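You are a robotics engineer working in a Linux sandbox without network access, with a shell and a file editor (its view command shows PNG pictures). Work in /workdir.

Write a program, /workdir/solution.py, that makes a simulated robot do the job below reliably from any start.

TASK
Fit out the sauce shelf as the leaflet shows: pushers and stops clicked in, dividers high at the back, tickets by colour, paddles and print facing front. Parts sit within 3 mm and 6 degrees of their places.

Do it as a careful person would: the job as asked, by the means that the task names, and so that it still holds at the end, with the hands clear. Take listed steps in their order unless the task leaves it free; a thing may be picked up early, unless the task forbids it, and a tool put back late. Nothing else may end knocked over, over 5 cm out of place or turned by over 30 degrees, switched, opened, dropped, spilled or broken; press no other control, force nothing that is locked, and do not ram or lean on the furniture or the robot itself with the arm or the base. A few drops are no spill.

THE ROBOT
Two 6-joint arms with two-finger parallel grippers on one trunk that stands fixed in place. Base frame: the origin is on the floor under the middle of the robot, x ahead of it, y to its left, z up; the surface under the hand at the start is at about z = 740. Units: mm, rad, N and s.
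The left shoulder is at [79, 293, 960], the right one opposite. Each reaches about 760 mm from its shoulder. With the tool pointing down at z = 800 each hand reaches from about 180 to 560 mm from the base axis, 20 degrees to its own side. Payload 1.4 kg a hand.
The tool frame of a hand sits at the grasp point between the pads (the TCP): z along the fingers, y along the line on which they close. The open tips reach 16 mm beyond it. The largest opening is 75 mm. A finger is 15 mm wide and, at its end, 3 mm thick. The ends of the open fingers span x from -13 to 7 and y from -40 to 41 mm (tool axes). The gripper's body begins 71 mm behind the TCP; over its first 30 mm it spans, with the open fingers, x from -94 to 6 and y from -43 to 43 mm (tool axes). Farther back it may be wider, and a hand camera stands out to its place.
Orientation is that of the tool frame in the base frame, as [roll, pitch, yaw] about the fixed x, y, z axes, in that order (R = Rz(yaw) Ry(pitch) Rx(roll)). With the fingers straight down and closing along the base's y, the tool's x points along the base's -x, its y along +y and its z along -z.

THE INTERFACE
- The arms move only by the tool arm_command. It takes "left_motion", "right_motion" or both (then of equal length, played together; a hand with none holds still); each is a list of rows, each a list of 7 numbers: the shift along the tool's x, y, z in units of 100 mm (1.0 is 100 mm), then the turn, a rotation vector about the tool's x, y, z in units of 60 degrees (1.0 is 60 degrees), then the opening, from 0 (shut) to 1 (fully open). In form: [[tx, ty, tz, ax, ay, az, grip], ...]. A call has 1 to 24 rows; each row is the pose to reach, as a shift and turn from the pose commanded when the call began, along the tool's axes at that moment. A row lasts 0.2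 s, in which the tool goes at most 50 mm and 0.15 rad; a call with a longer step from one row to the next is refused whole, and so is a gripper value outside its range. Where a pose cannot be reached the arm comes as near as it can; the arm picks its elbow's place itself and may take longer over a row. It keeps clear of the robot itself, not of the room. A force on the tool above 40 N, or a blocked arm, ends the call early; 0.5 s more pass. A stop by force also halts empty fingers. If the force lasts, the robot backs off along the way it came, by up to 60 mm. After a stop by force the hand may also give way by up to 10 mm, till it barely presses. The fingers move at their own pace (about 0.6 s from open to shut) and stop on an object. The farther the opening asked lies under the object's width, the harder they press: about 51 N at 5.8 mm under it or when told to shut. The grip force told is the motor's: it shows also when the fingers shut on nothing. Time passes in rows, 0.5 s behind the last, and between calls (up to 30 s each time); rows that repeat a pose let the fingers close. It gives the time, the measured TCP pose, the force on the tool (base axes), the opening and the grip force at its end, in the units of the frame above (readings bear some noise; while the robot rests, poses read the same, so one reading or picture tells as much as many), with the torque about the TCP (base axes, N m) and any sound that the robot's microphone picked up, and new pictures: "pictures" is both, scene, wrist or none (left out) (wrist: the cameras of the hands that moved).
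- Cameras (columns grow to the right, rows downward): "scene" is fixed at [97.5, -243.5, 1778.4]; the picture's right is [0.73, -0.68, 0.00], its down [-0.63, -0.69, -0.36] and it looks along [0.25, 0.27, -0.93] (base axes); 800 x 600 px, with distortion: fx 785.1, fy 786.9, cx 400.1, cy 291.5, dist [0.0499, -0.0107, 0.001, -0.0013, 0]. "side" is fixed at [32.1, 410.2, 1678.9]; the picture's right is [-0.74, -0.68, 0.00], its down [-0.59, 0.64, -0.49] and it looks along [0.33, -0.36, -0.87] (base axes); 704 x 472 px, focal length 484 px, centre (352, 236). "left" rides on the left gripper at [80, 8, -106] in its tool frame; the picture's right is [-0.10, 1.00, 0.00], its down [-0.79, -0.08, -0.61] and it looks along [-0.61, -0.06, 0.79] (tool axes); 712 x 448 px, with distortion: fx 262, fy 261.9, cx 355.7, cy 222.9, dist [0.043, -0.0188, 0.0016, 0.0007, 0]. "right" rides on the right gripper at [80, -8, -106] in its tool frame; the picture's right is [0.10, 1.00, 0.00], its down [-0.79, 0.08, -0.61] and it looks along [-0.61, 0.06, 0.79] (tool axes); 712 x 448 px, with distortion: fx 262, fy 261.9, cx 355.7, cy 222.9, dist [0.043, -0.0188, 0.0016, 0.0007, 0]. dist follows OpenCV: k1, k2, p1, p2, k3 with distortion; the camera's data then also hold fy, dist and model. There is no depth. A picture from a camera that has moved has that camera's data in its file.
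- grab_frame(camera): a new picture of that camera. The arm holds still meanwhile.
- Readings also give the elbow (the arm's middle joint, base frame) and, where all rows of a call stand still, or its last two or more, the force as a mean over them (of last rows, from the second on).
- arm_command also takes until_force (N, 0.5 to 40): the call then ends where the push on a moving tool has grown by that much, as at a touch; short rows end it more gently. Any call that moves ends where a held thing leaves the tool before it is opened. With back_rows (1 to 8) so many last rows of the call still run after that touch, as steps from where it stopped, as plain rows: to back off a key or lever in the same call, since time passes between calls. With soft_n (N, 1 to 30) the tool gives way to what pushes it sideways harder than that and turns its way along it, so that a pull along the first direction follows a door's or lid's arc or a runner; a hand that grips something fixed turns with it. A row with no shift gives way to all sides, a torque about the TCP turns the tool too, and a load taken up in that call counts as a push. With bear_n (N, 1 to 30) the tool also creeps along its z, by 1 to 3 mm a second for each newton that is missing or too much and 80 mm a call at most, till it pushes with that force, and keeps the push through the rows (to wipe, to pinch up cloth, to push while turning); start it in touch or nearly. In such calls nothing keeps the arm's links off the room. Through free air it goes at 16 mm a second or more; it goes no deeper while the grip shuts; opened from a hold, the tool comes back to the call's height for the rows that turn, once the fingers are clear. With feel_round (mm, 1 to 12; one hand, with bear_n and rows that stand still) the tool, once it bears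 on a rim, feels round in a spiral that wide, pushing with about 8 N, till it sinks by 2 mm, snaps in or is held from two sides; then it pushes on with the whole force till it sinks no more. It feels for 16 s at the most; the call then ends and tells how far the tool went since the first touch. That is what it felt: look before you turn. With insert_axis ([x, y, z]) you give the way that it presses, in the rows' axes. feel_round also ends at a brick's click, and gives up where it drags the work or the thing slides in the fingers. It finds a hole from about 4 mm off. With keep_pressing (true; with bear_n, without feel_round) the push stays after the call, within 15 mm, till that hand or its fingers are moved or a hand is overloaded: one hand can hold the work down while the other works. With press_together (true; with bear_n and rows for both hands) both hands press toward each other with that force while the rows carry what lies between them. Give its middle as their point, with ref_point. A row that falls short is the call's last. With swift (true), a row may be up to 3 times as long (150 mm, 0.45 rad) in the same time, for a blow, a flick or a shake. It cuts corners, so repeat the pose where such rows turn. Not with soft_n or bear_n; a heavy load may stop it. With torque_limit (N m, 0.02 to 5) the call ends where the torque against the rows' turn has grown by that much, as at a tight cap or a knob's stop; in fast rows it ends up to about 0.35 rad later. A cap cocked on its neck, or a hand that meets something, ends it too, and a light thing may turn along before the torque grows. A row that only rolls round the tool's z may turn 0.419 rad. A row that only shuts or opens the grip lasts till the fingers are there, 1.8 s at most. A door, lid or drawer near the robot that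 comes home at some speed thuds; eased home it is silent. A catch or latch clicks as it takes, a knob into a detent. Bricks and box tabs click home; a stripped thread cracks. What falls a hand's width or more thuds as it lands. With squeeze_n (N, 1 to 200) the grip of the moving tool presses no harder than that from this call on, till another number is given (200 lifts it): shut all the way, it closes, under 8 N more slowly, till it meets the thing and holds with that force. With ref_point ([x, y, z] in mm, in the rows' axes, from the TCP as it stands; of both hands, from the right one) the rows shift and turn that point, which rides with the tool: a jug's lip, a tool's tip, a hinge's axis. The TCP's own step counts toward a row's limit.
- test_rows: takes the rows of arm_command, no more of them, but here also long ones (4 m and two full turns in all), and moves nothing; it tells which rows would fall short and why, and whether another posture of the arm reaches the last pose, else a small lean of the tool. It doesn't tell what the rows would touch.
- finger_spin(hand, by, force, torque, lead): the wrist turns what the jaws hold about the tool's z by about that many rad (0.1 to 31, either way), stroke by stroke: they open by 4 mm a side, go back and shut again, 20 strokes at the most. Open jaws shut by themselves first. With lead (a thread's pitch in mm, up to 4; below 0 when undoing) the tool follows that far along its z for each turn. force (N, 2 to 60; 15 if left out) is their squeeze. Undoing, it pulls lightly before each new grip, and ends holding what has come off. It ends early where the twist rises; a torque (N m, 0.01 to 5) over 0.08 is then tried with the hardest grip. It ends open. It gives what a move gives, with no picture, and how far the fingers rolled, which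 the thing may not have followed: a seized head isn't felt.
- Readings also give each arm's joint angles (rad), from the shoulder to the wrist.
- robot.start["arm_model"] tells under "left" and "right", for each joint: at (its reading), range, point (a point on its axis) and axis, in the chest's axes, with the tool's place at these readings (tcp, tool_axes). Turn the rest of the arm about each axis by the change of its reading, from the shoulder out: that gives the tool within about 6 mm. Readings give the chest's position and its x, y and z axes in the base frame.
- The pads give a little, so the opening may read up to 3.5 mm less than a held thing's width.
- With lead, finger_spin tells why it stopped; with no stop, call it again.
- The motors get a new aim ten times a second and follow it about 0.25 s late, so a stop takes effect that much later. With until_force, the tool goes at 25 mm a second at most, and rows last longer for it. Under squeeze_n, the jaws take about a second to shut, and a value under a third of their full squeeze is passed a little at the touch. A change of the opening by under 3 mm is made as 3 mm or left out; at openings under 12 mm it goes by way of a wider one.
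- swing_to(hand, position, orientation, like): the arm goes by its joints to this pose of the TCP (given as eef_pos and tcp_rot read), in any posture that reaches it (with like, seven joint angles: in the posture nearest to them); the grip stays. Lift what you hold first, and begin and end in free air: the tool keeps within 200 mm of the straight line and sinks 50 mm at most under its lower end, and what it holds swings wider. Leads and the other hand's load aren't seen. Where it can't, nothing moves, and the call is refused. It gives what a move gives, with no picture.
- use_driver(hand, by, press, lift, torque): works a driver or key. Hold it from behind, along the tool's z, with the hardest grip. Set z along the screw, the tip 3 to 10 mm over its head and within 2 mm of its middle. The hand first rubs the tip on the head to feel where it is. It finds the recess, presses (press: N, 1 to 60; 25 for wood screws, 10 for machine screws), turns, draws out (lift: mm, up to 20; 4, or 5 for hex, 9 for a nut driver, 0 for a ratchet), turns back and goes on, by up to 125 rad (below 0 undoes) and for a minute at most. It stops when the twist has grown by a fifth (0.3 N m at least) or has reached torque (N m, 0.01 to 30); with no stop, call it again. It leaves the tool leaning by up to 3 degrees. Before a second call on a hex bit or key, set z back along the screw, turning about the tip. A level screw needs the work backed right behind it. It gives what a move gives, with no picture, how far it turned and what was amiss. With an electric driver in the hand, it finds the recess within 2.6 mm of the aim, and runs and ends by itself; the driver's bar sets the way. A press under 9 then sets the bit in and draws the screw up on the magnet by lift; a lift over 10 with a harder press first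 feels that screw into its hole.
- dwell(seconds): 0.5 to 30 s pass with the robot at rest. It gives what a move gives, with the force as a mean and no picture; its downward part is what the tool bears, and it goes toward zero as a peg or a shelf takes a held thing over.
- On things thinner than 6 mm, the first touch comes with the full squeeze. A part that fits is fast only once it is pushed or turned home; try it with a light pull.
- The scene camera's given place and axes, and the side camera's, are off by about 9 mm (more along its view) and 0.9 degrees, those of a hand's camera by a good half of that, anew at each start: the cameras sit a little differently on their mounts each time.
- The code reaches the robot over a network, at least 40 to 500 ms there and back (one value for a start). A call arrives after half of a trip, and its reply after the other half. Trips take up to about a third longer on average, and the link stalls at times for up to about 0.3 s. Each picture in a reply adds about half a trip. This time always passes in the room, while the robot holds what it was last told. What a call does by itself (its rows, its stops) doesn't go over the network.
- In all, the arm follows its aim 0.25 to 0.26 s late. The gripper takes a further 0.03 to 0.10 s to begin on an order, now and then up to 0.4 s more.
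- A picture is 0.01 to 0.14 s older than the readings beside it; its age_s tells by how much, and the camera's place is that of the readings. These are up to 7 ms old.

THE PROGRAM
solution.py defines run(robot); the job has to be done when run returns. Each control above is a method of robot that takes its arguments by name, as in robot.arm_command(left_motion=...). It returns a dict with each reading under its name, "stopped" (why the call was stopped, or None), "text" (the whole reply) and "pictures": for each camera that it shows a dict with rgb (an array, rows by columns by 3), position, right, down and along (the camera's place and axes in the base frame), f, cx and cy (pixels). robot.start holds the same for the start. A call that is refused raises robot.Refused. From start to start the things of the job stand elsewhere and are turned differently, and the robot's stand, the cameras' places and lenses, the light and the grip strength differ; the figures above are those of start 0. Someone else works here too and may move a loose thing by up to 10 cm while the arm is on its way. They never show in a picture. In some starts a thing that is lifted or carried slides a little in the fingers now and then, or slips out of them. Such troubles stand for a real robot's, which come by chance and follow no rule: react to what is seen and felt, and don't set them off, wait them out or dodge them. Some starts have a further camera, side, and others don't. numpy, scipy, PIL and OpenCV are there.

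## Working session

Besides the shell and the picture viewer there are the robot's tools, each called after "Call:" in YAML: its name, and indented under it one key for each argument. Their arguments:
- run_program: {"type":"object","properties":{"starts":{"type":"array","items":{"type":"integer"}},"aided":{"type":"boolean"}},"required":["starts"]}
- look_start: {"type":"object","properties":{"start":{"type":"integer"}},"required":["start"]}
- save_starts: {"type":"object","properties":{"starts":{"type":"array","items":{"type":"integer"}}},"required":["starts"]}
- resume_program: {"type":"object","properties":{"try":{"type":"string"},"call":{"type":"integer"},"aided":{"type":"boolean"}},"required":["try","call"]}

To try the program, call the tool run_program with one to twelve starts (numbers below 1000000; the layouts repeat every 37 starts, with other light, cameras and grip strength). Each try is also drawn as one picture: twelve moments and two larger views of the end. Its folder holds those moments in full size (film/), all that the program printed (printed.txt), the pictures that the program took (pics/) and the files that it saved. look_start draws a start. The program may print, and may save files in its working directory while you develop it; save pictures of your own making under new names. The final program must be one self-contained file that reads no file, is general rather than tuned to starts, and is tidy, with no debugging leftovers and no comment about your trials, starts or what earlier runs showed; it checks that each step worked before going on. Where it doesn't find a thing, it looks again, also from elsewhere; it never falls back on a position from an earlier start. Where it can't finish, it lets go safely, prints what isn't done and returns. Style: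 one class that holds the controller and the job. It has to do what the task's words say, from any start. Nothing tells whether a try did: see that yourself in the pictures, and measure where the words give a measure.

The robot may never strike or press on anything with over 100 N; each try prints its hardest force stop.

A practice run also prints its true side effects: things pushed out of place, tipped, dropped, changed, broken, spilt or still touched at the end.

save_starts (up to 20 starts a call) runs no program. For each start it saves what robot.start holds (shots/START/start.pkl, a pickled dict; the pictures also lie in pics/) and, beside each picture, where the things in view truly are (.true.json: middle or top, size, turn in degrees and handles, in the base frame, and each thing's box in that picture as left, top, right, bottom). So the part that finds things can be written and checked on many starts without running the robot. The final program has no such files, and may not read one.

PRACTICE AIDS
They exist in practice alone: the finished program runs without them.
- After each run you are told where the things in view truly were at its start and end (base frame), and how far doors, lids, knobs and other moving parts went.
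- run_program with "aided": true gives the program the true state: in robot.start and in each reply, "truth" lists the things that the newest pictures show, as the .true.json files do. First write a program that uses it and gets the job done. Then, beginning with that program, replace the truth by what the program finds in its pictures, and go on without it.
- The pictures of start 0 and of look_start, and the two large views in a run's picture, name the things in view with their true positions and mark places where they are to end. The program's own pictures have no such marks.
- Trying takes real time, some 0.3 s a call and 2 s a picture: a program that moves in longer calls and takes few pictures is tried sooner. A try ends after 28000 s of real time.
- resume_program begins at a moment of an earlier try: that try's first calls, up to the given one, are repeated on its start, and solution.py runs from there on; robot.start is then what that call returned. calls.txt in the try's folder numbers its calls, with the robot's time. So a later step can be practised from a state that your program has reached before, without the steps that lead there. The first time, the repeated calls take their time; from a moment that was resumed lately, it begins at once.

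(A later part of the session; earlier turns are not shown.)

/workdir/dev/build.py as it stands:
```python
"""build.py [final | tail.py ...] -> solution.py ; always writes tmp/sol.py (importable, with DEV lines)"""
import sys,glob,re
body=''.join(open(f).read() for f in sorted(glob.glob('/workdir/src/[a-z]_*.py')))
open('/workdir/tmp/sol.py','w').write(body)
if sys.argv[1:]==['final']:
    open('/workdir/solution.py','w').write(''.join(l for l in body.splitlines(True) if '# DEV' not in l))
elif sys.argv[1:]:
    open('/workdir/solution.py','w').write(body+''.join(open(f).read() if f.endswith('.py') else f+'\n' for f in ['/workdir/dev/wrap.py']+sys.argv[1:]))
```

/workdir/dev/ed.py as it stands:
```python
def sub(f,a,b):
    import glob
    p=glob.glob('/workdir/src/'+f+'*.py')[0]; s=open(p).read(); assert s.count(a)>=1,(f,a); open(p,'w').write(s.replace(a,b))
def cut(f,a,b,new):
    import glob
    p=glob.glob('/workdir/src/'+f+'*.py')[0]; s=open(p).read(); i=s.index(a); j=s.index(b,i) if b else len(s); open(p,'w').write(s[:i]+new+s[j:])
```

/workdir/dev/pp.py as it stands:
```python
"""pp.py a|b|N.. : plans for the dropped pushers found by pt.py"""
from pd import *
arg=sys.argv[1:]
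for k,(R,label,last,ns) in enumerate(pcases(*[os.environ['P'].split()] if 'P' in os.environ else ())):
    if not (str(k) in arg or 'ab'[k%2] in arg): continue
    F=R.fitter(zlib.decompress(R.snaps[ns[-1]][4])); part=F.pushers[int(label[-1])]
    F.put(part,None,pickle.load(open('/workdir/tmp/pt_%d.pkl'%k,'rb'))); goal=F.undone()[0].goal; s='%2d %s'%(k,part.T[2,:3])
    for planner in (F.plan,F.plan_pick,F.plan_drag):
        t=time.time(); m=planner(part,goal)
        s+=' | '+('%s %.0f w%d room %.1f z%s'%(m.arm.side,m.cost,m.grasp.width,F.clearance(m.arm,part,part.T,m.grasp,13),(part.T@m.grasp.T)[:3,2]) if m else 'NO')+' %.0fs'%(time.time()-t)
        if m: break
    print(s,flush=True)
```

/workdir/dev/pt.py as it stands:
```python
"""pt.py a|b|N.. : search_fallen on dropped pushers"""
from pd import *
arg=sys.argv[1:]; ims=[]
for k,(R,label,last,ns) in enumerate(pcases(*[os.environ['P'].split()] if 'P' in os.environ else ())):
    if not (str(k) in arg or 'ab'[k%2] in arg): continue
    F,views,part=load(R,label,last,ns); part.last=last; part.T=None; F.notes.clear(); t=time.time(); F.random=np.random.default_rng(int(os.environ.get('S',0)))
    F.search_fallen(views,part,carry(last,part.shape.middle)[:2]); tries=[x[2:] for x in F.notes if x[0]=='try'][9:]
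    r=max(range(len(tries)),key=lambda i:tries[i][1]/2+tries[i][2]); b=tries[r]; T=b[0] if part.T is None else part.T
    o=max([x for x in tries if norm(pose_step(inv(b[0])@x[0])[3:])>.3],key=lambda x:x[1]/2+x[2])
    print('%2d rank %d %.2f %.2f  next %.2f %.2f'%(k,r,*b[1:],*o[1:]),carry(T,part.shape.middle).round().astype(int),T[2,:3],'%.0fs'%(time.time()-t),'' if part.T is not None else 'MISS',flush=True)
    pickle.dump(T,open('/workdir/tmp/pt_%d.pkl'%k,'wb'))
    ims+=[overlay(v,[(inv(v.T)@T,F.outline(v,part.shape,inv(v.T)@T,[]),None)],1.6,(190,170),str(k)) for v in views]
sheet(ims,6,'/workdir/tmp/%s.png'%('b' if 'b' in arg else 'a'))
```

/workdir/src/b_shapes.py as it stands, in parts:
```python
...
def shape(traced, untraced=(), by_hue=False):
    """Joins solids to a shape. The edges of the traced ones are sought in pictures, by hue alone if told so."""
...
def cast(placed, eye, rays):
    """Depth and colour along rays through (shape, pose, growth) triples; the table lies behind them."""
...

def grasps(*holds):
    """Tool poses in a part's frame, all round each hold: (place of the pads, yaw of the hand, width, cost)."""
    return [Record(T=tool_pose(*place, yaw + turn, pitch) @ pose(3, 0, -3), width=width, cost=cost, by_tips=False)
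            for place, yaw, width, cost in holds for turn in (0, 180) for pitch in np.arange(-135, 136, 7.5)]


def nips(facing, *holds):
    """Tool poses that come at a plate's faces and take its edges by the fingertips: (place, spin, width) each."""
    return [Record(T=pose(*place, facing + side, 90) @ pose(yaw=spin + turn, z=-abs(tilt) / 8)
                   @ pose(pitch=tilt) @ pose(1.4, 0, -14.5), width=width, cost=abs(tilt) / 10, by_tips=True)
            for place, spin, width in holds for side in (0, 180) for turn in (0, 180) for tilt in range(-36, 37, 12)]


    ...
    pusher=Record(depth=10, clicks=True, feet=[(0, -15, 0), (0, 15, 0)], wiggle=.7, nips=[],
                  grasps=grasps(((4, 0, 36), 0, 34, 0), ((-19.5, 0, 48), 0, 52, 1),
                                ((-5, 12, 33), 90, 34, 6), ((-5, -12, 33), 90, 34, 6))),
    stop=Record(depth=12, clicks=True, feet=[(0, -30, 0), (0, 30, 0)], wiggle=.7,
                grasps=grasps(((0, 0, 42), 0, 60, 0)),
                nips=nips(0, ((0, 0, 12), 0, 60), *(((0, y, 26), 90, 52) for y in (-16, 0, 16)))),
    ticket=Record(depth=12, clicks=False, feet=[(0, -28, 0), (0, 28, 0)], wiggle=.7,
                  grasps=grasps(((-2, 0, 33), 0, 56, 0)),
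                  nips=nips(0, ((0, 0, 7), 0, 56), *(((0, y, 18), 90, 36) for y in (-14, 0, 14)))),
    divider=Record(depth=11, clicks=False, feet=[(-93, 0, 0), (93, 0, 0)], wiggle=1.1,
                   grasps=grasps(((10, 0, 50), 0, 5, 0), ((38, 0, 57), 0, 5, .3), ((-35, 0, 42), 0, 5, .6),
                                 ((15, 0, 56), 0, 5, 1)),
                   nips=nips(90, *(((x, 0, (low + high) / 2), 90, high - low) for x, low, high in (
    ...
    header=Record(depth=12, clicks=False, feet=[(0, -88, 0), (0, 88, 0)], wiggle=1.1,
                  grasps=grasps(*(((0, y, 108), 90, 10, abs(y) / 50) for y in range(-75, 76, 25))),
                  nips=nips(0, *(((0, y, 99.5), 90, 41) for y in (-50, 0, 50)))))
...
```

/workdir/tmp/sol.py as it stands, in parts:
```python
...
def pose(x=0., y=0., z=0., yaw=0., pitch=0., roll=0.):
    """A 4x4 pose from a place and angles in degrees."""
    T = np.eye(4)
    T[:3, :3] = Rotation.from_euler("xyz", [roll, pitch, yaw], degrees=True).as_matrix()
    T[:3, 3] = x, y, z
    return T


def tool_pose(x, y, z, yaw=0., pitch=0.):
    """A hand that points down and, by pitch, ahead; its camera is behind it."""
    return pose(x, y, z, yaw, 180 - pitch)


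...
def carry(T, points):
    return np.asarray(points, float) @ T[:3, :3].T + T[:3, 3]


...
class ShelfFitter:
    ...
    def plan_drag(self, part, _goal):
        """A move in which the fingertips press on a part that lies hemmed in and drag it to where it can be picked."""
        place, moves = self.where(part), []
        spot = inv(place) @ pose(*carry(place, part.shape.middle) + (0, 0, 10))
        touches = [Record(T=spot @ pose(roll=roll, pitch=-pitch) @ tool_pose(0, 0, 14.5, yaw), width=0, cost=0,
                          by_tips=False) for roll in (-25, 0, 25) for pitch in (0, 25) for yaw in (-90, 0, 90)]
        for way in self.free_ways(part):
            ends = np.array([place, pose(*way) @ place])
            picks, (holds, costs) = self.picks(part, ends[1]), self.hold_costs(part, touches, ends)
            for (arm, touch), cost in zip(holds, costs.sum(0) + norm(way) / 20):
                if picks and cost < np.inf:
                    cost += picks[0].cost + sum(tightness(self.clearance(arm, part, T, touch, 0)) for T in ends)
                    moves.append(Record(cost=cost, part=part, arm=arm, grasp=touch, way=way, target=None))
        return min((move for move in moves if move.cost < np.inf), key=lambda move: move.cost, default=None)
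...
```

```bash
cd /workdir && export OMP_NUM_THREADS=1 && cat > tmp/e1.py <<'E'
import sys; sys.path.insert(0,'dev')
from ed import *
cut('b_','def grasps(','def nips(','''def grasps(*holds):
    """Tool poses in a part's frame, all round each hold: (place of the pads, axis they close along, width, cost)."""
    across = dict(x=pose(yaw=90), y=pose(), z=pose(roll=90))
    return [Record(T=pose(*place) @ across[axis] @ tool_pose(0, 0, 0, turn, pitch) @ pose(3, 0, -3),
                   width=width, cost=cost, by_tips=False)
            for place, axis, width, cost in holds for turn in (0, 180) for pitch in np.arange(-180, 180, 7.5)]


''')
sub('b_','''grasps(((4, 0, 36), 0, 34, 0), ((-19.5, 0, 48), 0, 52, 1),
                                ((-5, 12, 33), 90, 34, 6), ((-5, -12, 33), 90, 34, 6))),''','''grasps(((4, 0, 36), "y", 34, 0), ((-19.5, 0, 48), "y", 52, 1), ((-20, 0, 29), "y", 52, 6),
                                *(((-5, y, 33), "x", 34, 6) for y in (-12, 12)),
                                *(((0, y, 22), "z", 44, 7) for y in (-13, 13)),
                                *(((-19.5, y, 29), "z", 58, 6) for y in (-18, 18)))),''')
sub('b_','((0, 0, 42), 0, 60, 0)','((0, 0, 42), "y", 60, 0)')
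sub('b_','((-2, 0, 33), 0, 56, 0)','((-2, 0, 33), "y", 56, 0)')
sub('b_','''((10, 0, 50), 0, 5, 0), ((38, 0, 57), 0, 5, .3), ((-35, 0, 42), 0, 5, .6),
                                 ((15, 0, 56), 0, 5, 1)''','''((10, 0, 50), "y", 5, 0), ((38, 0, 57), "y", 5, .3), ((-35, 0, 42), "y", 5, .6),
                                 ((15, 0, 56), "y", 5, 1)''')
sub('b_','((0, y, 108), 90, 10','((0, y, 108), "x", 10')
sub('f_','''        spot = inv(place) @ pose(*carry(place, part.shape.middle) + (0, 0, 10))
''','''        above = carry(place, part.shape.middle) + (0, 0, 100)
        depth = min(cast([(part.shape, place, 0)], above, np.array([(0., 0., -1.)]))[0][0], 100)
        spot = inv(place) @ pose(*above - (0, 0, depth - 7.5))
''')
E
python tmp/e1.py; python dev/build.py;(/usr/bin/time -f %MkB python dev/pp.py a > tmp/o1 2>&1 || python dev/pp.py a > tmp/o1 2>&1 & python dev/pp.py b > tmp/o2 2>&1; wait); sort -n tmp/o1 tmp/o2
```

```text
 0 [0.85 0.   0.52] | right 12 w34 room 15.9 z[ 0.11 -0.21 -0.97] 1s
 1 [ 1.    0.   -0.04] | right 19 w34 room 12.1 z[ 0.17 -0.13 -0.98] 1s
 2 [-0.25  0.92  0.31] | NO 0s | NO 0s | NO 1s
 3 [ 0.83 -0.12  0.54] | right 12 w34 room 8.1 z[-0.06  0.23 -0.97] 0s
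 4 [ 0.94 -0.1   0.33] | right 19 w34 room 5.5 z[ 0.42 -0.19 -0.89] 2s
 5 [-0.15 -0.99 -0.01] | left 42 w58 room 13.3 z[ 0.08 -0.36 -0.93] 8s
 6 [0.98 0.18 0.12] | right 13 w34 room 9.0 z[ 0.68 -0.26 -0.69] 1s
 7 [-0.99 -0.14  0.09] | left 29 w52 room 7.9 z[ 0.31 -0.37 -0.88] 3s
 8 [ 0.98 -0.17  0.1 ] | left 14 w34 room 3.9 z[ 0.08 -0.73 -0.68] 1s
 9 [0.08 0.32 0.95] | right 6 w34 room 8.1 z[ 0.24  0.38 -0.89] 0s
10 [0.93 0.35 0.09] | right 33 w44 room 8.7 z[ 0.08 -0.1  -0.99] 2s
11 [-0.98  0.13 -0.17] | right 19 w52 room 10.9 z[ 0.26  0.25 -0.93] 2s
12 [-0.25  0.97  0.  ] | left 46 w58 room 6.3 z[ 0.26 -0.65 -0.71] 2s
13 [-0.97 -0.02  0.25] | NO 0s | right 23 w58 room 6.2 z[ 0.25  0.01 -0.97] 42s
14 [-0.95 -0.01  0.31] | NO 0s | right 22 w52 room 4.5 z[ 0.31  0.02 -0.95] 50s
15 [0.99 0.01 0.11] | left 18 w34 room 6.5 z[ 0.01 -0.24 -0.97] 1s
16 [-0.25  0.97  0.  ] | right 43 w58 room 16.8 z[ 0.22 -0.16 -0.96] 2s
17 [-0.01 -0.    1.  ] | right 7 w52 room 6.7 z[ 0.36  0.34 -0.87] 0s
18 [0.97 0.17 0.18] | right 12 w34 room 8.3 z[ 0.5   0.59 -0.64] 0s
19 [0.06 0.95 0.29] | NO 1s | right 28 w58 room 9.7 z[ 0.51  0.01 -0.86] 37s
20 [-0.27  0.96  0.04] | right 25 w34 room 8.2 z[ 0.35  0.7  -0.62] 1s
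21 [-0.98  0.02 -0.19] | right 24 w52 room 5.5 z[ 0.09  0.17 -0.98] 2s
22 [1.   0.01 0.01] | right 32 w44 room 8.3 z[-0.02  0.27 -0.96] 1s
23 [1.   0.03 0.03] | right 15 w34 room 5.5 z[ 0.68  0.06 -0.73] 0s
24 [ 0.97  0.15 -0.2 ] | right 18 w34 room 6.2 z[ 0.46  0.03 -0.89] 0s
25 [-0.26  0.96  0.07] | left 43 w58 room 17.1 z[ 0.29 -0.26 -0.92] 1s
26 [ 0.24 -0.29  0.92] | left 7 w52 room 10.6 z[ 0.64 -0.14 -0.76] 0s
```

```bash
cd /workdir && wc -l src/*.py && cat src/h_job.py
```

```text
   141 src/a_geometry.py
   340 src/b_shapes.py
   165 src/c_filter.py
   390 src/d_vision.py
   131 src/e_motion.py
   195 src/f_plan.py
   256 src/g_handle.py
   279 src/h_job.py
  1897 total
    # ------------------------------------------------------------ finding things

    def views_round(self, centre, things):
        """Pictures of a spot from three sides, taken with the nearer hand, which measures the things."""
        arm = self.left if centre[1] > 0 else self.right
        self.engage(arm)
        arm.gap, views, way = 0., [], centre - arm.chain.origin[:2]
        outward = pose(*arm.chain.origin[:2], TABLE_Z, np.degrees(np.arctan2(way[1], way[0])))
        for back, aside in ((95, 160), (185, 0), (95, -160)):
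            out = np.clip(norm(way) - back, 150, 350)
            yaw = np.degrees(np.arctan2(-aside, max(norm(way) - out, 80)))
            pitch = np.degrees(np.arctan2(np.hypot(aside, norm(way) - out), 250)) - 22
            hand = outward @ tool_pose(out, aside, 0, yaw, pitch) @ pose(*-arm.camera.T[:3, 3])
            self.travel(arm, self.raised(arm, hand, 145))
            views.append(self.look(arm, *things))
        return views

    def sight(self, thing):
        """Seeks a thing with the fixed cameras."""
        for arm in self.arms:
            self.park(arm)
        for camera in self.cameras.values():
            view = self.snap(camera)
            if self.search([view], thing, (470, 0), (1, 3)):
                self.observe(view, thing, .55)
                self.loosen(thing, on_table(thing.T, 4, 1))
                return True
        return False

    def spots_for(self, thing):
        """Where to look for a thing: where it was last, where the fixed cameras see it, then all over the table."""
        if thing.last is not None:
            yield carry(thing.last, thing.shape.middle)[:2]
        if self.sight(thing):
            spot, thing.T = carry(thing.T, thing.shape.middle)[:2], None
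            yield spot
        yield from np.array([(280., -280.), (480., -280.), (360., 0.), (280., 280.), (480., 280.)])

    def find(self, thing):
        """Finds a thing that hasn't been seen yet, or wasn't where it had been."""
        thing.doubted = False
        if self.known(thing):
            thing.last = self.where(thing)
            self.loosen(thing, on_table(thing.T, 4, 2) if thing in self.holders else spread(3, 3, 3, 3, 3, 3))
        elif thing in self.holders and self.sight(thing):
            return
        enough = .65 if thing in self.holders else .8
        for spot in self.spots_for(thing):
            views = self.views_round(spot, [thing] if self.known(thing) else [])
            if self.known(thing) and self.agreement(views, thing, self.where(thing)) > enough:
                return
            self.put(thing, None, None)
            for other in self.holders + self.pushers:
                if other.T is None and self.search(views, other, spot, (1, 1)):
                    self.observe(views[-1], other, .55)
            if thing.T is None and thing in self.parts and thing.last is not None:
                self.search_fallen(views, thing, spot)
            if self.known(thing):
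                return
        raise RuntimeError(f"a {thing.name} is nowhere to be seen")

    def calibrate(self, arm):
        """Shows the hand's camera its fingers and the shelf in several postures."""
        self.engage(arm)
        x, y = self.shelf.T[:2, 3]
        postures = ((70, 60, 170, 0, 10, 75), (20, 110, 130, 65, 15, 35),
                    (130, 40, 110, -15, 0, 8), (40, 60, 120, 5, 32, 55))
        for number, (back, aside, up, yaw, pitch, gap) in enumerate(postures):
            arm.gap = gap
            self.travel(arm, tool_pose(x - back, y + arm.sense * aside, TABLE_Z + up, -arm.sense * yaw, pitch))
            view = self.snap(arm.camera)
            self.observe(view, arm.hand, .55)
            if number == 0:
                self.accept(view, self.best_fit(view, self.shelf, spread(3, 3, 3, 1, 1, 1)), .55)
            for thing in self.holders:
                self.observe(view, thing)
        arm.calibrated = True

    def take_stock(self):
        """Calibrates the arms and finds what is unknown; a lost part waits until its like are out of the way."""
        for thing in self.holders:
            if thing.doubted or thing.T is None:
                self.find(thing)
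        for arm in self.arms:
            if not arm.calibrated:
                self.calibrate(arm)
        for thing in self.parts:
            if thing.doubted or thing.T is None and thing.last is None:
                self.find(thing)
        if not self.table.any():
            corners = np.vstack([carry(self.where(thing), thing.shape.corners) for thing in self.things()])
            self.table = ConvexHull(corners[:, :2]).equations

    # ------------------------------------------------------------ the job

    def slide_shelf(self, shift):
        """With the fingertips, draws the shelf nearer by its front rail or pushes it back by its front."""
        way, track, force = np.sign(shift), self.shelf.T, 7.
        arm = self.left if track[1, 3] > 0 else self.right
        if way > 0:
            touch = pose(-123, 0, 26, pitch=-20) @ tool_pose(0, 0, 0, -90 * arm.sense)
            heading, arm.gap = np.array((1, 0, 0)), 0.
        else:
            touch = tool_pose(-66, 0, 28.5, pitch=20)
            heading, arm.gap = np.array((-1, 0, -.3)), FULL_GAP
        self.engage(arm)
        self.travel(arm, track @ pose(-12 * way, 0, 30) @ touch)
        self.require(arm, self.shelf)
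        track, done, trim = self.shelf.T, 0., np.zeros(2)
        self.settle(arm, track @ pose(-8 * way) @ touch, 1.5, 8)
        self.glide(arm, track @ touch, 4)
        while (shift - done) * way > 5 and force < 22:
            step = np.clip(shift - done, -12, 12)
            hand = pose(done + step, *trim) @ track @ touch
            aim = self.lean(arm, self.angles_for(arm, hand), force * heading, hand[:3, 3])
            self.play(arm, np.linspace(arm.aim, aim, 16))       # slowly: a jerk would tip the header
            self.shelf.T = pose((self.where(arm.hand, self.shelf) - touch)[0, 3]) @ self.shelf.T
            self.loosen(self.shelf, on_table(self.shelf.T, 3, 1))
            self.require(arm, self.shelf)
            went = (self.shelf.T - track)[0, 3] - done
            done, self.drawn = done + went, self.drawn - went
            trim = np.clip(trim - .3 * (self.where(arm.hand) - track @ touch)[1:3, 3], -8, 8)
            force = max(force + 1.6 * (1 - went / step), 1)
            self.note("slide", float(done), float(force), pose_step(inv(track) @ self.shelf.T) * [1, 1, 1, 57, 57, 57], (self.where(arm.hand, self.shelf) - touch)[:3, 3])  # DEV
        self.relax(arm)
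        self.glide(arm, self.shelf.T @ pose(-12 * way, 0, 4) @ touch, 6)
        if force >= 22:
            raise RuntimeError("the shelf doesn't slide")

    def position_shelf(self):
        """Slides the shelf to where both its front and its back are in easy reach, once nothing stands in the way."""
        shift = np.clip(SHELF_REACH - (self.shelf.T - self.left.base.T)[0, 3], *np.add(SHELF_TRAVEL, self.drawn))
        loose = np.vstack([carry(thing.T, thing.shape.corners) for thing in self.things()
                           if thing.parent is None and thing is not self.shelf])
        if abs(shift) > 18 and distance(self.shelf.shape.solids, carry(inv(pose(shift) @ self.shelf.T), loose)) > 6:
            self.slide_shelf(shift)

    def sits(self, part, goal):
        """Whether a part is seen well within the tolerance of its place, and has clicked if it should."""
        T = self.where(part, self.shelf)
        shift, turn = carry(T - goal, part.shape.middle), pose_step(inv(goal) @ T)[3:]
        norm(shift) < 30 and self.note("sits", self.label(part), shift, turn * 57)  # DEV
        return (max(norm(shift[:2]), shift[2]) < 2.3 and norm(turn) < np.radians(4.5)
                and (part.clicked or not KINDS[part.name].clicks))

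    def record(self, step, part):
        """Notes which part, if any, fills a step's place; the shelf is then recognised with it."""
        step.fitted, self.shelf.whole = part, self.shelf.shape
        for done in self.steps:
            if done.fitted:
                self.shelf.whole = joined(self.shelf.whole, done.fitted.shape, done.goal)

    def choose(self):
        """The best move for the next step, or else for a later one with the same kind of part."""
        due = [part for part in self.parts if part.name == self.undone()[0].parts[0].name and part not in self.fitted()]
        for planner, step in itertools.product((self.plan, self.plan_pick, self.plan_drag), self.undone()):
            parts = [part for part in step.parts if part in due and self.known(part)]
            there = [part for part in parts if norm((self.where(part, self.shelf) - step.goal)[:3, 3]) < 25]
            plans = [planner(part, step.goal) for part in there or parts]
            if any(plans):
                return step, min(filter(None, plans), key=lambda move: move.cost)
        for part in due:
            part.doubted = True
        raise RuntimeError(f"there is no {due[0].name} that a hand can bring to its place")

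    def advance(self):
        """Makes the next move toward filling a step's place; a part that won't go there is taken back."""
        self.inspected = False
        if not any(arm.load for arm in self.arms):
            for step, part in ((step, part) for step in self.undone() for part in step.parts if self.known(part)):
                if self.sits(part, step.goal):
                    return self.record(step, part)
                if part is self.header and self.is_in(part, self.shelf, step.goal) and not self.plan(part, step.goal):
                    self.set_upright(part, step.goal)
                    return self.record(step, part)
            if all(part.name == "pusher" for part in self.parts if part.parent is self.shelf):
                self.position_shelf()
            self.step, self.move = step, move = self.choose()
            if move.target is None:
                return self.drag(move.arm, move.part, move.grasp, move.way)
            self.note("move", self.label(move.part), move.arm.side, "cost", float(move.cost), move.grasp.T[:3, 3], move.grasp.T[:3, 2], "to", *(["other hand"] if move.target[1] is None else move.target[1][:3, [3, 0]].T), move.target[1] is step.goal)  # DEV
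            self.grip(move.arm, move.part, move.grasp)
            if not (move.target[1] is step.goal and self.is_in(move.part, *move.target)):
                self.lift(move.arm)
        step, move = self.step, self.move
        move.tries += 1
        if move.tries % 3 == 0:
            move.source, move.target = move.target, move.source
            move.part.shunned.append((move.arm, move.grasp))
        if move.target[1] is step.goal:
            self.seat(move.arm, *move.target)
            missing = self.look(move.arm, self.shelf, move.part).missing
            self.record(step, move.part)
            if missing or not self.sits(move.part, step.goal):
                self.inspect()
        elif move.target[1] is None:
            self.hand_over(move.arm, step.goal)
        elif move.part.name == "pusher" or not move.target[0]:
            self.set_down(move.arm, *move.target)
        else:
            self.seat(move.arm, *move.target)

    def inspect(self):
        """Looks at the shelf from both sides and, a few times at most, reopens a step whose part isn't in its place."""
        steps, missing = [step for step in self.steps if step.fitted], []
        for step in steps:
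            self.put(step.fitted, self.shelf, step.goal, in_seat(step.fitted))
        for arm in self.arms:
            self.engage(arm)
            arm.gap, spot = FULL_GAP, tool_pose(-85, 150 * arm.sense, 205, -25 * arm.sense, 22)
            self.travel(arm, self.raised(arm, self.shelf.T @ spot, 0))
            missing += self.look(arm, self.shelf, *self.fitted()).missing
        for step in steps:
            lost = missing.count(step.fitted) == 2
            step.faulty = lost or not self.sits(step.fitted, step.goal)
            if step.faulty and step.repeats < MOST_REPEATS:
                step.fitted.doubted, step.repeats = lost, step.repeats + 1
                self.record(step, None)
        if len(self.fitted()) < len(steps):
            raise RuntimeError(f"a {self.undone()[0].parts[0].name} doesn't sit right")
        self.inspected = True

    def undone(self):
        return [step for step in self.steps if not step.fitted]

    def proceed(self):
        """Does the next piece of the job; False once there is none left."""
        self.note("mark", len(self.fitted()))  # DEV
        self.take_stock()
        if self.undone():
            self.advance()
        elif not self.inspected:
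            self.inspect()
        elif self.drawn > 30:
            self.inspected = False
            self.slide_shelf(self.drawn - 8)
        else:
            return False
        return True

    def attempt(self, action, *arguments):
        """Runs an action; if it meets with a mishap, backs both hands off and gives None."""
        try:
            return action(*arguments)
        except (RuntimeError, np.linalg.LinAlgError, self.robot.Refused) as mishap:
            print("Mishap:", mishap)
            self.note("MISHAP", str(mishap))  # DEV
            self.mishaps += 1
        for arm in self.arms if action != self.back_off else ():
            self.attempt(self.back_off, arm)
        return None

    def wind_up(self):
        """Empties and parks the hands, returns the shelf if that is still due, and tells what isn't done."""
        for arm in self.arms:
            for holder, T in (self.move.source, self.move.target) if arm.load else ():
                if arm.load and T is not None and self.known(holder):
                    self.attempt(self.set_down, arm, holder, T)
        if self.drawn > 30 and self.known(self.shelf) and not any(arm.load for arm in self.arms):
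            self.attempt(self.slide_shelf, self.drawn - 8)
        for arm in self.arms:
            self.attempt(self.park, arm)
        if self.undone():
            print("Not fitted:", ", ".join(step.parts[0].name for step in self.undone()))
        unproven = [step.fitted.name for step in self.steps if step.fitted and (step.faulty or not self.inspected)]
        if unproven:
            print("Fitted, but not passed by a last inspection:", ", ".join(unproven))
        if self.drawn > 30:
            print("The shelf has not been pushed back to its place.")

    def work(self):
        for _ in range(MOST_MOVES):
            if self.attempt(self.proceed) is False or self.mishaps >= MOST_MISHAPS:
                break
        self.wind_up()


def run(robot):
    ShelfFitter(robot).work()
```

```bash
cd /workdir && cat src/g_handle.py
```

```text
    # ------------------------------------------------------------ handling

    def holds(self, arm):
        return abs(self.reading[arm.side + "_finger_gap"] - arm.grasp.width + 1) < 2.8

    def require(self, arm, *things):
        """Measures things from the hand and tells if it saw them; one that has left its place is to be sought."""
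        missing = self.look(arm, *things).missing
        for thing in missing:
            if not self.held(thing):
                thing.doubted = (thing.parent or thing).doubted = True
                thing.shunned.clear()
                raise RuntimeError(f"the {thing.name} isn't where it was")
        if arm.load and not self.holds(arm):
            raise RuntimeError(f"the {arm.load.name} has left the hand")
        return not missing

    def take_over(self, arm, part):
        """The part now rides in the hand, whose pads have centred it and, unless it is at their tips, squared it."""
        arm.load, T, slack = part, inv(arm.grasp.T), 3 if arm.grasp.by_tips else .25
        self.hand_to(part, arm.hand, seen_from(T, spread(.7, 3, .7, 4, 1, 4)))
        weight = inv(seen_from(T, spread(99, .6 * slack, 99, slack, 99, slack)))
        self.correct(self.relation(part, arm.hand)[1], weight, weight @ pose_step(inv(part.T) @ T), 0)

    def grip(self, arm, part, grasp):
        """Takes a part from above, or head-on out of the other hand; a grasp that fails is shunned later."""
        def at(way):
            hand = self.where(part) @ grasp.T
            back = np.array((0, 0, -1)) if self.held(part) else unit(hand[2, :3] * (1, 0, 1))
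            return self.raised(arm, hand @ pose(*way * back), 0)

        arm.gap, arm.grasp = min(grasp.width + GRASP_PLAY, FULL_GAP), grasp
        part.shunned.append((arm, grasp))
        if self.held(part):
            self.travel(arm, at(110))
            self.glide(arm, at(45))
        else:
            self.engage(arm)
            self.travel(arm, self.raised(arm, at(45), 72))
        self.require(arm, part)
        self.glide(arm, at(28), 10)
        self.settle(arm, at(0), 1.5, 8)
        self.look(arm, part)
        self.note("grasp", part.name, pose_step(grasp.T @ self.where(part, arm.hand)) * [1, 1, 1, 57, 57, 57])  # DEV
        if norm((at(0) - self.where(arm.hand))[:3, 3]) > 2:
            self.settle(arm, at(0), 1.5, 8)
        if grasp.by_tips:
            self.glide(arm, at(-7), 3)
        self.open_to(arm, 0)
        if not self.holds(arm):
            part.doubted = not self.held(part)
            self.note("gap", self.reading[arm.side + "_finger_gap"])  # DEV
            raise RuntimeError(f"the hand missed the {part.name}")
        part.shunned.pop()
        self.take_over(arm, part)

    def drag(self, arm, part, touch, way):
        """Presses the shut fingertips on a part and drags it by way; it is then to be measured anew."""
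        arm.gap, part.doubted = 0., True
        self.engage(arm)
        self.travel(arm, self.raised(arm, self.where(part) @ touch.T @ pose(z=-50), 0))
        self.require(arm, part)
        hand, shares = self.where(part) @ touch.T, np.linspace(-.3, 1, 14).clip(0)
        self.settle(arm, hand, 2, 8)
        hands = [pose(*share * way[:2], -8) @ hand for share in shares]
        forces = np.outer(np.minimum(10 * shares, 3), unit(way)) - (0, 0, 5)
        self.play(arm, [self.lean(arm, self.angles_for(arm, T), force, T[:3, 3]) for T, force in zip(hands, forces)])
        moved = pose(*(self.where(arm.hand) - hand)[:2, 3]) @ self.where(part)
        self.note("dragged", way, (moved - self.where(part))[:3, 3], (self.where(arm.hand) - hand)[2, 3])  # DEV
        self.put(part, None, moved, on_table(moved, 5, 5) + spread(2, 2, 2, 2, 2, 2))
        self.relax(arm)
        self.glide(arm, self.raised(arm, self.where(arm.hand) @ pose(z=-50), 0), 10)
        self.require(arm, part)

    def set_upright(self, part, goal):
        """Rests the shut fingertips on the top of a part that leans in its place, and draws it upright."""
        def on_top(T, height):
            top = carry(T, (1.5, 0, part.shape.corners[:, 2].max()))
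            return tool_pose(*top + (0, 0, height), -20 * arm.sense, 58) @ pose(-6.5, 0, -14.5)

        arm = self.left if self.shelf.T[1, 3] > 0 else self.right
        self.engage(arm)
        arm.gap = 0.
        self.travel(arm, on_top(self.where(part), 20))
        self.require(arm, self.shelf, part)
        self.settle(arm, on_top(self.where(part), 1), 1.5, 4)
        push = self.lean(arm, arm.q, (0, 0, -2), self.where(arm.hand)[:3, 3]) - arm.q - arm.bias
        arm.bias = arm.bias + push
        self.play(arm, np.linspace(arm.aim, arm.aim + push, 4))
        self.settle(arm, on_top(self.shelf.T @ goal, 0), 1.5, 2)
        arm.bias = arm.bias - push
        self.glide(arm, pose(z=40) @ self.where(arm.hand), 5)

    def hand_over(self, giver, goal):
        """Passes the held part to the other hand, which takes it in a way that serves the goal."""
        part = giver.load
        move = self.plan(part, goal, giver, Record(T=inv(part.T), width=giver.grasp.width))
        if not move:
            raise RuntimeError(f"the other hand can't take the {part.name} over")
        self.note("move over", move.arm.side, "cost", float(move.cost), move.grasp.T[:3, 3], move.grasp.T[:3, 2], "at", move.meeting[:3, 3], (move.meeting @ inv(part.T))[:3, 2], (move.meeting @ move.grasp.T)[:3, 2], move.target[1] is goal)  # DEV
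        self.engage(giver)
        self.travel(giver, move.meeting @ inv(part.T))
        self.require(giver, part)
        self.grip(move.arm, part, move.grasp)
        self.move, giver.load = move, None
        self.open_to(giver, giver.grasp.width + RELEASE_PLAY)
        self.glide(giver, self.where(giver.hand) @ pose(z=-80), 12)
        self.loosen(part, in_hand(part.T, 1, 3))
        self.require(move.arm, part)

    def lift(self, arm):
        self.glide(arm, pose(z=22) @ self.where(arm.hand), 6)
        self.glide(arm, self.raised(arm, pose(z=30) @ self.where(arm.hand), 0))
        self.require(arm, arm.load)
        self.note("held", arm.load.name, pose_step(arm.grasp.T @ arm.load.T) * [1, 1, 1, 57, 57, 57], self.reading[arm.side + "_finger_gap"])  # DEV

    def relax(self, arm):
        self.play(arm, np.linspace(arm.aim, arm.q + arm.bias, 4)[1:])

    def let_go(self, arm, holder, T, cov):
        """Opens the hand on a part that rests at T on its holder, and draws it up."""
        self.relax(arm)
        self.open_to(arm, arm.grasp.width + RELEASE_PLAY)
        self.put(arm.load, holder, T, cov)
        arm.load = None
        self.glide(arm, pose(z=40) @ self.where(arm.hand), 10)

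    def feet(self, arm, holder, T):
        """Where the feet of the held part belong, and by how much they are off."""
        feet = KINDS[arm.load.name].feet
        wanted = carry(self.where(holder) @ T, feet)
        return wanted, carry(self.where(arm.load), feet) - wanted

    def over(self, arm, holder, T, height):
        """The hand pose that has the held part by height over its place."""
        return pose(z=height) @ (self.where(holder) @ T if holder else T) @ inv(arm.load.T)

    def wiggle(self, arm, holder, T, down, size=1., push=np.zeros((2, 2))):
        """Pushes each foot down and sideways while a further sideways push circles once."""
        kind, (wanted, miss) = KINDS[arm.load.name], self.feet(arm, holder, T)
        q = self.angles_for(arm, self.over(arm, holder, T, miss[:, 2].mean()))
        angles = self.random.normal(self.random.uniform(0, 2 * np.pi), norm(kind.feet[0]) / 70, 2)
        angles = angles + np.pi / 2 * np.arange(4)[:, None]
        circles = size * kind.wiggle * np.dstack([np.cos(angles), np.sin(angles)])
        share = .5 + np.clip((miss[:, 2] - miss[:, 2].mean()) / 3, -.5, .5)
        self.play(arm, [self.eased(arm, self.lean(arm, q, np.c_[push + circle, -down * share], wanted), down)
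                        for circle in [*circles, 0]])
        miss = self.feet(arm, holder, T)[1]
        self.note("wiggle", down, miss.ravel(), push.ravel(), self.reading[arm.side + "_contact_force"], self.reading.get("heard"))  # DEV
        return miss

    def is_in(self, part, holder, T):
        """Whether a part stands with its feet down in the place T."""
        off = self.where(part, holder) - T
        miss = carry(off, KINDS[part.name].feet)
        return miss[:, 2].max() < 4 and norm(miss, axis=1).max() < 9 and norm(off[:3, 2]) < .25

    def feel_in(self, arm, holder, T):
        """Lowers the held part on its place and wiggles it for as long as it sinks."""
        kind, push, heights = KINDS[arm.load.name], np.zeros((2, 2)), []
        self.settle(arm, self.over(arm, holder, T, kind.depth + 3), 1.5, 6, carry(arm.load.T, kind.feet))
        self.glide(arm, self.over(arm, holder, T, kind.depth - 2.5), 3)
        miss = self.feet(arm, holder, T)[1]
        self.note("above", miss.ravel())  # DEV
        while not heights or miss[:, 2].max() > 4 and (len(heights) < 5 or heights[-1] < heights[-3] - .8):
            miss = self.wiggle(arm, holder, T, 7 if miss[:, 2].max() < kind.depth - 3 else 4,
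                               .8 + .2 * min(len(heights), 4), push)
            push = np.clip(push - .1 * np.clip(miss[:, :2], -2, 2), -1, 1)
            heights.append(miss[:, 2].mean())
        self.loosen(holder, on_table(holder.T, .7, .2))

    def watchers(self, arm):
        """The hands that are to watch the held part; if its own sees it edge-on, the other one comes to its side."""
        if arm.grasp.width > 10:
            return [arm]
        other, (x, y, _) = self.other(arm), self.where(arm.hand)[:3, 3]
        other.gap, spot = FULL_GAP, pose(x, y, yaw=50 * arm.sense) @ tool_pose(-260, 0, TABLE_Z, pitch=35)
        self.travel(other, self.raised(other, spot, 145))
        return [other, arm]

    def examine(self, watchers, holder, part):
        """Measures a held part, which may have slid or swung in the fingers; False if it isn't seen."""
        self.loosen(part, in_hand(part.T, 1, 3))
        return all([self.require(arm, holder, part) for arm in watchers])

    def gauge(self, arm, holder, T):
        """A foot that stays out stands on the rim, which tells how far from the camera the held part is."""
        part, kind = arm.load, KINDS[arm.load.name]
        ray = np.r_[unit(self.where(arm.camera, part)[:3, 3]), 0, 0, 0]
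        self.loosen(part, 4 * np.outer(ray, ray))
        heights = self.feet(arm, holder, T)[1][:, 2]
        rise = np.r_[0, 0, 1, np.cross(kind.feet[heights.argmax()], (0, 0, 1))]
        before = part.T  # DEV
        self.correct(self.relation(part, holder)[1], np.outer(rise, rise),
                     rise * np.clip(kind.depth - .7 - heights.max(), -3, 3), 0)
        self.note("gauge", heights, pose_step(inv(before) @ part.T) * [1, 1, 1, 57, 57, 57])  # DEV

    def press_home(self, arm, holder, T):
        """Pushes the held part down; one that should click gets more and more force until it does."""
        if not (KINDS[arm.load.name].clicks and holder is self.shelf):
            self.wiggle(arm, holder, T, 8)
            return True
        for force in (14, 22, 30, 36):
            self.wiggle(arm, holder, T, force)
            if arm.load.clicked:
                return True
        return False

    def seat(self, arm, holder, T):
        """Feels the held part into its place, a little farther off at each try, pushes it home and lets go."""
        part, kind = arm.load, KINDS[arm.load.name]
        self.engage(arm)
        if not self.is_in(part, holder, T):
            part.clicked = False
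            self.travel(arm, self.over(arm, holder, T, kind.depth + 22))
        watchers = self.watchers(arm)
        for scatter in (0, 0, .7, 1.2, 1.5, 1.5):
            if not self.is_in(part, holder, T):
                self.examine(watchers, holder, part)
                if part.name == "pusher" and norm((arm.grasp.T @ part.T)[:3, 3]) > 22:
                    raise RuntimeError("the pusher hangs too loosely to be pressed in")
                self.feel_in(arm, holder, pose(*self.random.normal(0, scatter, 2)) @ T)
            if not self.is_in(part, holder, T):
                self.gauge(arm, holder, T)
            elif self.press_home(arm, holder, T):
                if part.clicked or self.examine(watchers, holder, part) and self.is_in(part, holder, T):
                    self.note("in", self.feet(arm, holder, T)[1].ravel(), pose_step(inv(T) @ self.where(part, holder))[3:] * 57)  # DEV
                    return self.let_go(arm, holder, T, in_seat(part))
            self.relax(arm)
            self.glide(arm, self.over(arm, holder, T, kind.depth + 11), 6)
        raise RuntimeError(f"the {part.name} doesn't go in")

    def set_down(self, arm, holder, T):
        """Stands the held part on a level surface and lets go."""
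        part = arm.load
        self.engage(arm)
        self.travel(arm, self.over(arm, holder, T, 18))
        self.require(arm, part)
        self.settle(arm, self.over(arm, holder, T, 3), 2, 6)
        self.play(arm, [self.lean(arm, self.angles_for(arm, self.over(arm, holder, T, -1)), (0, 0, -force),
                                  carry(self.where(part), part.shape.middle)) for force in (2, 3, 4)])
        self.let_go(arm, holder, T, on_table(T, 2.5, 3))

    def back_off(self, arm):
        """After a mishap: lets go of what isn't properly held or has clicked in, and rises into free air."""
        arm.bias = np.zeros(6)
        if arm.load and not self.holds(arm):
            self.put(arm.load, None, self.where(arm.load))
            arm.load.doubted, arm.load = True, None
        if arm.load and arm.load.clicked:
            self.let_go(arm, *self.move.target, in_seat(arm.load))
        self.relax(arm)
        if not arm.load:
            self.open_to(arm, max(arm.gap, self.reading[arm.side + "_finger_gap"] + 5))
        self.glide(arm, self.raised(arm, pose(z=10) @ self.where(arm.hand), 90), 10)
```

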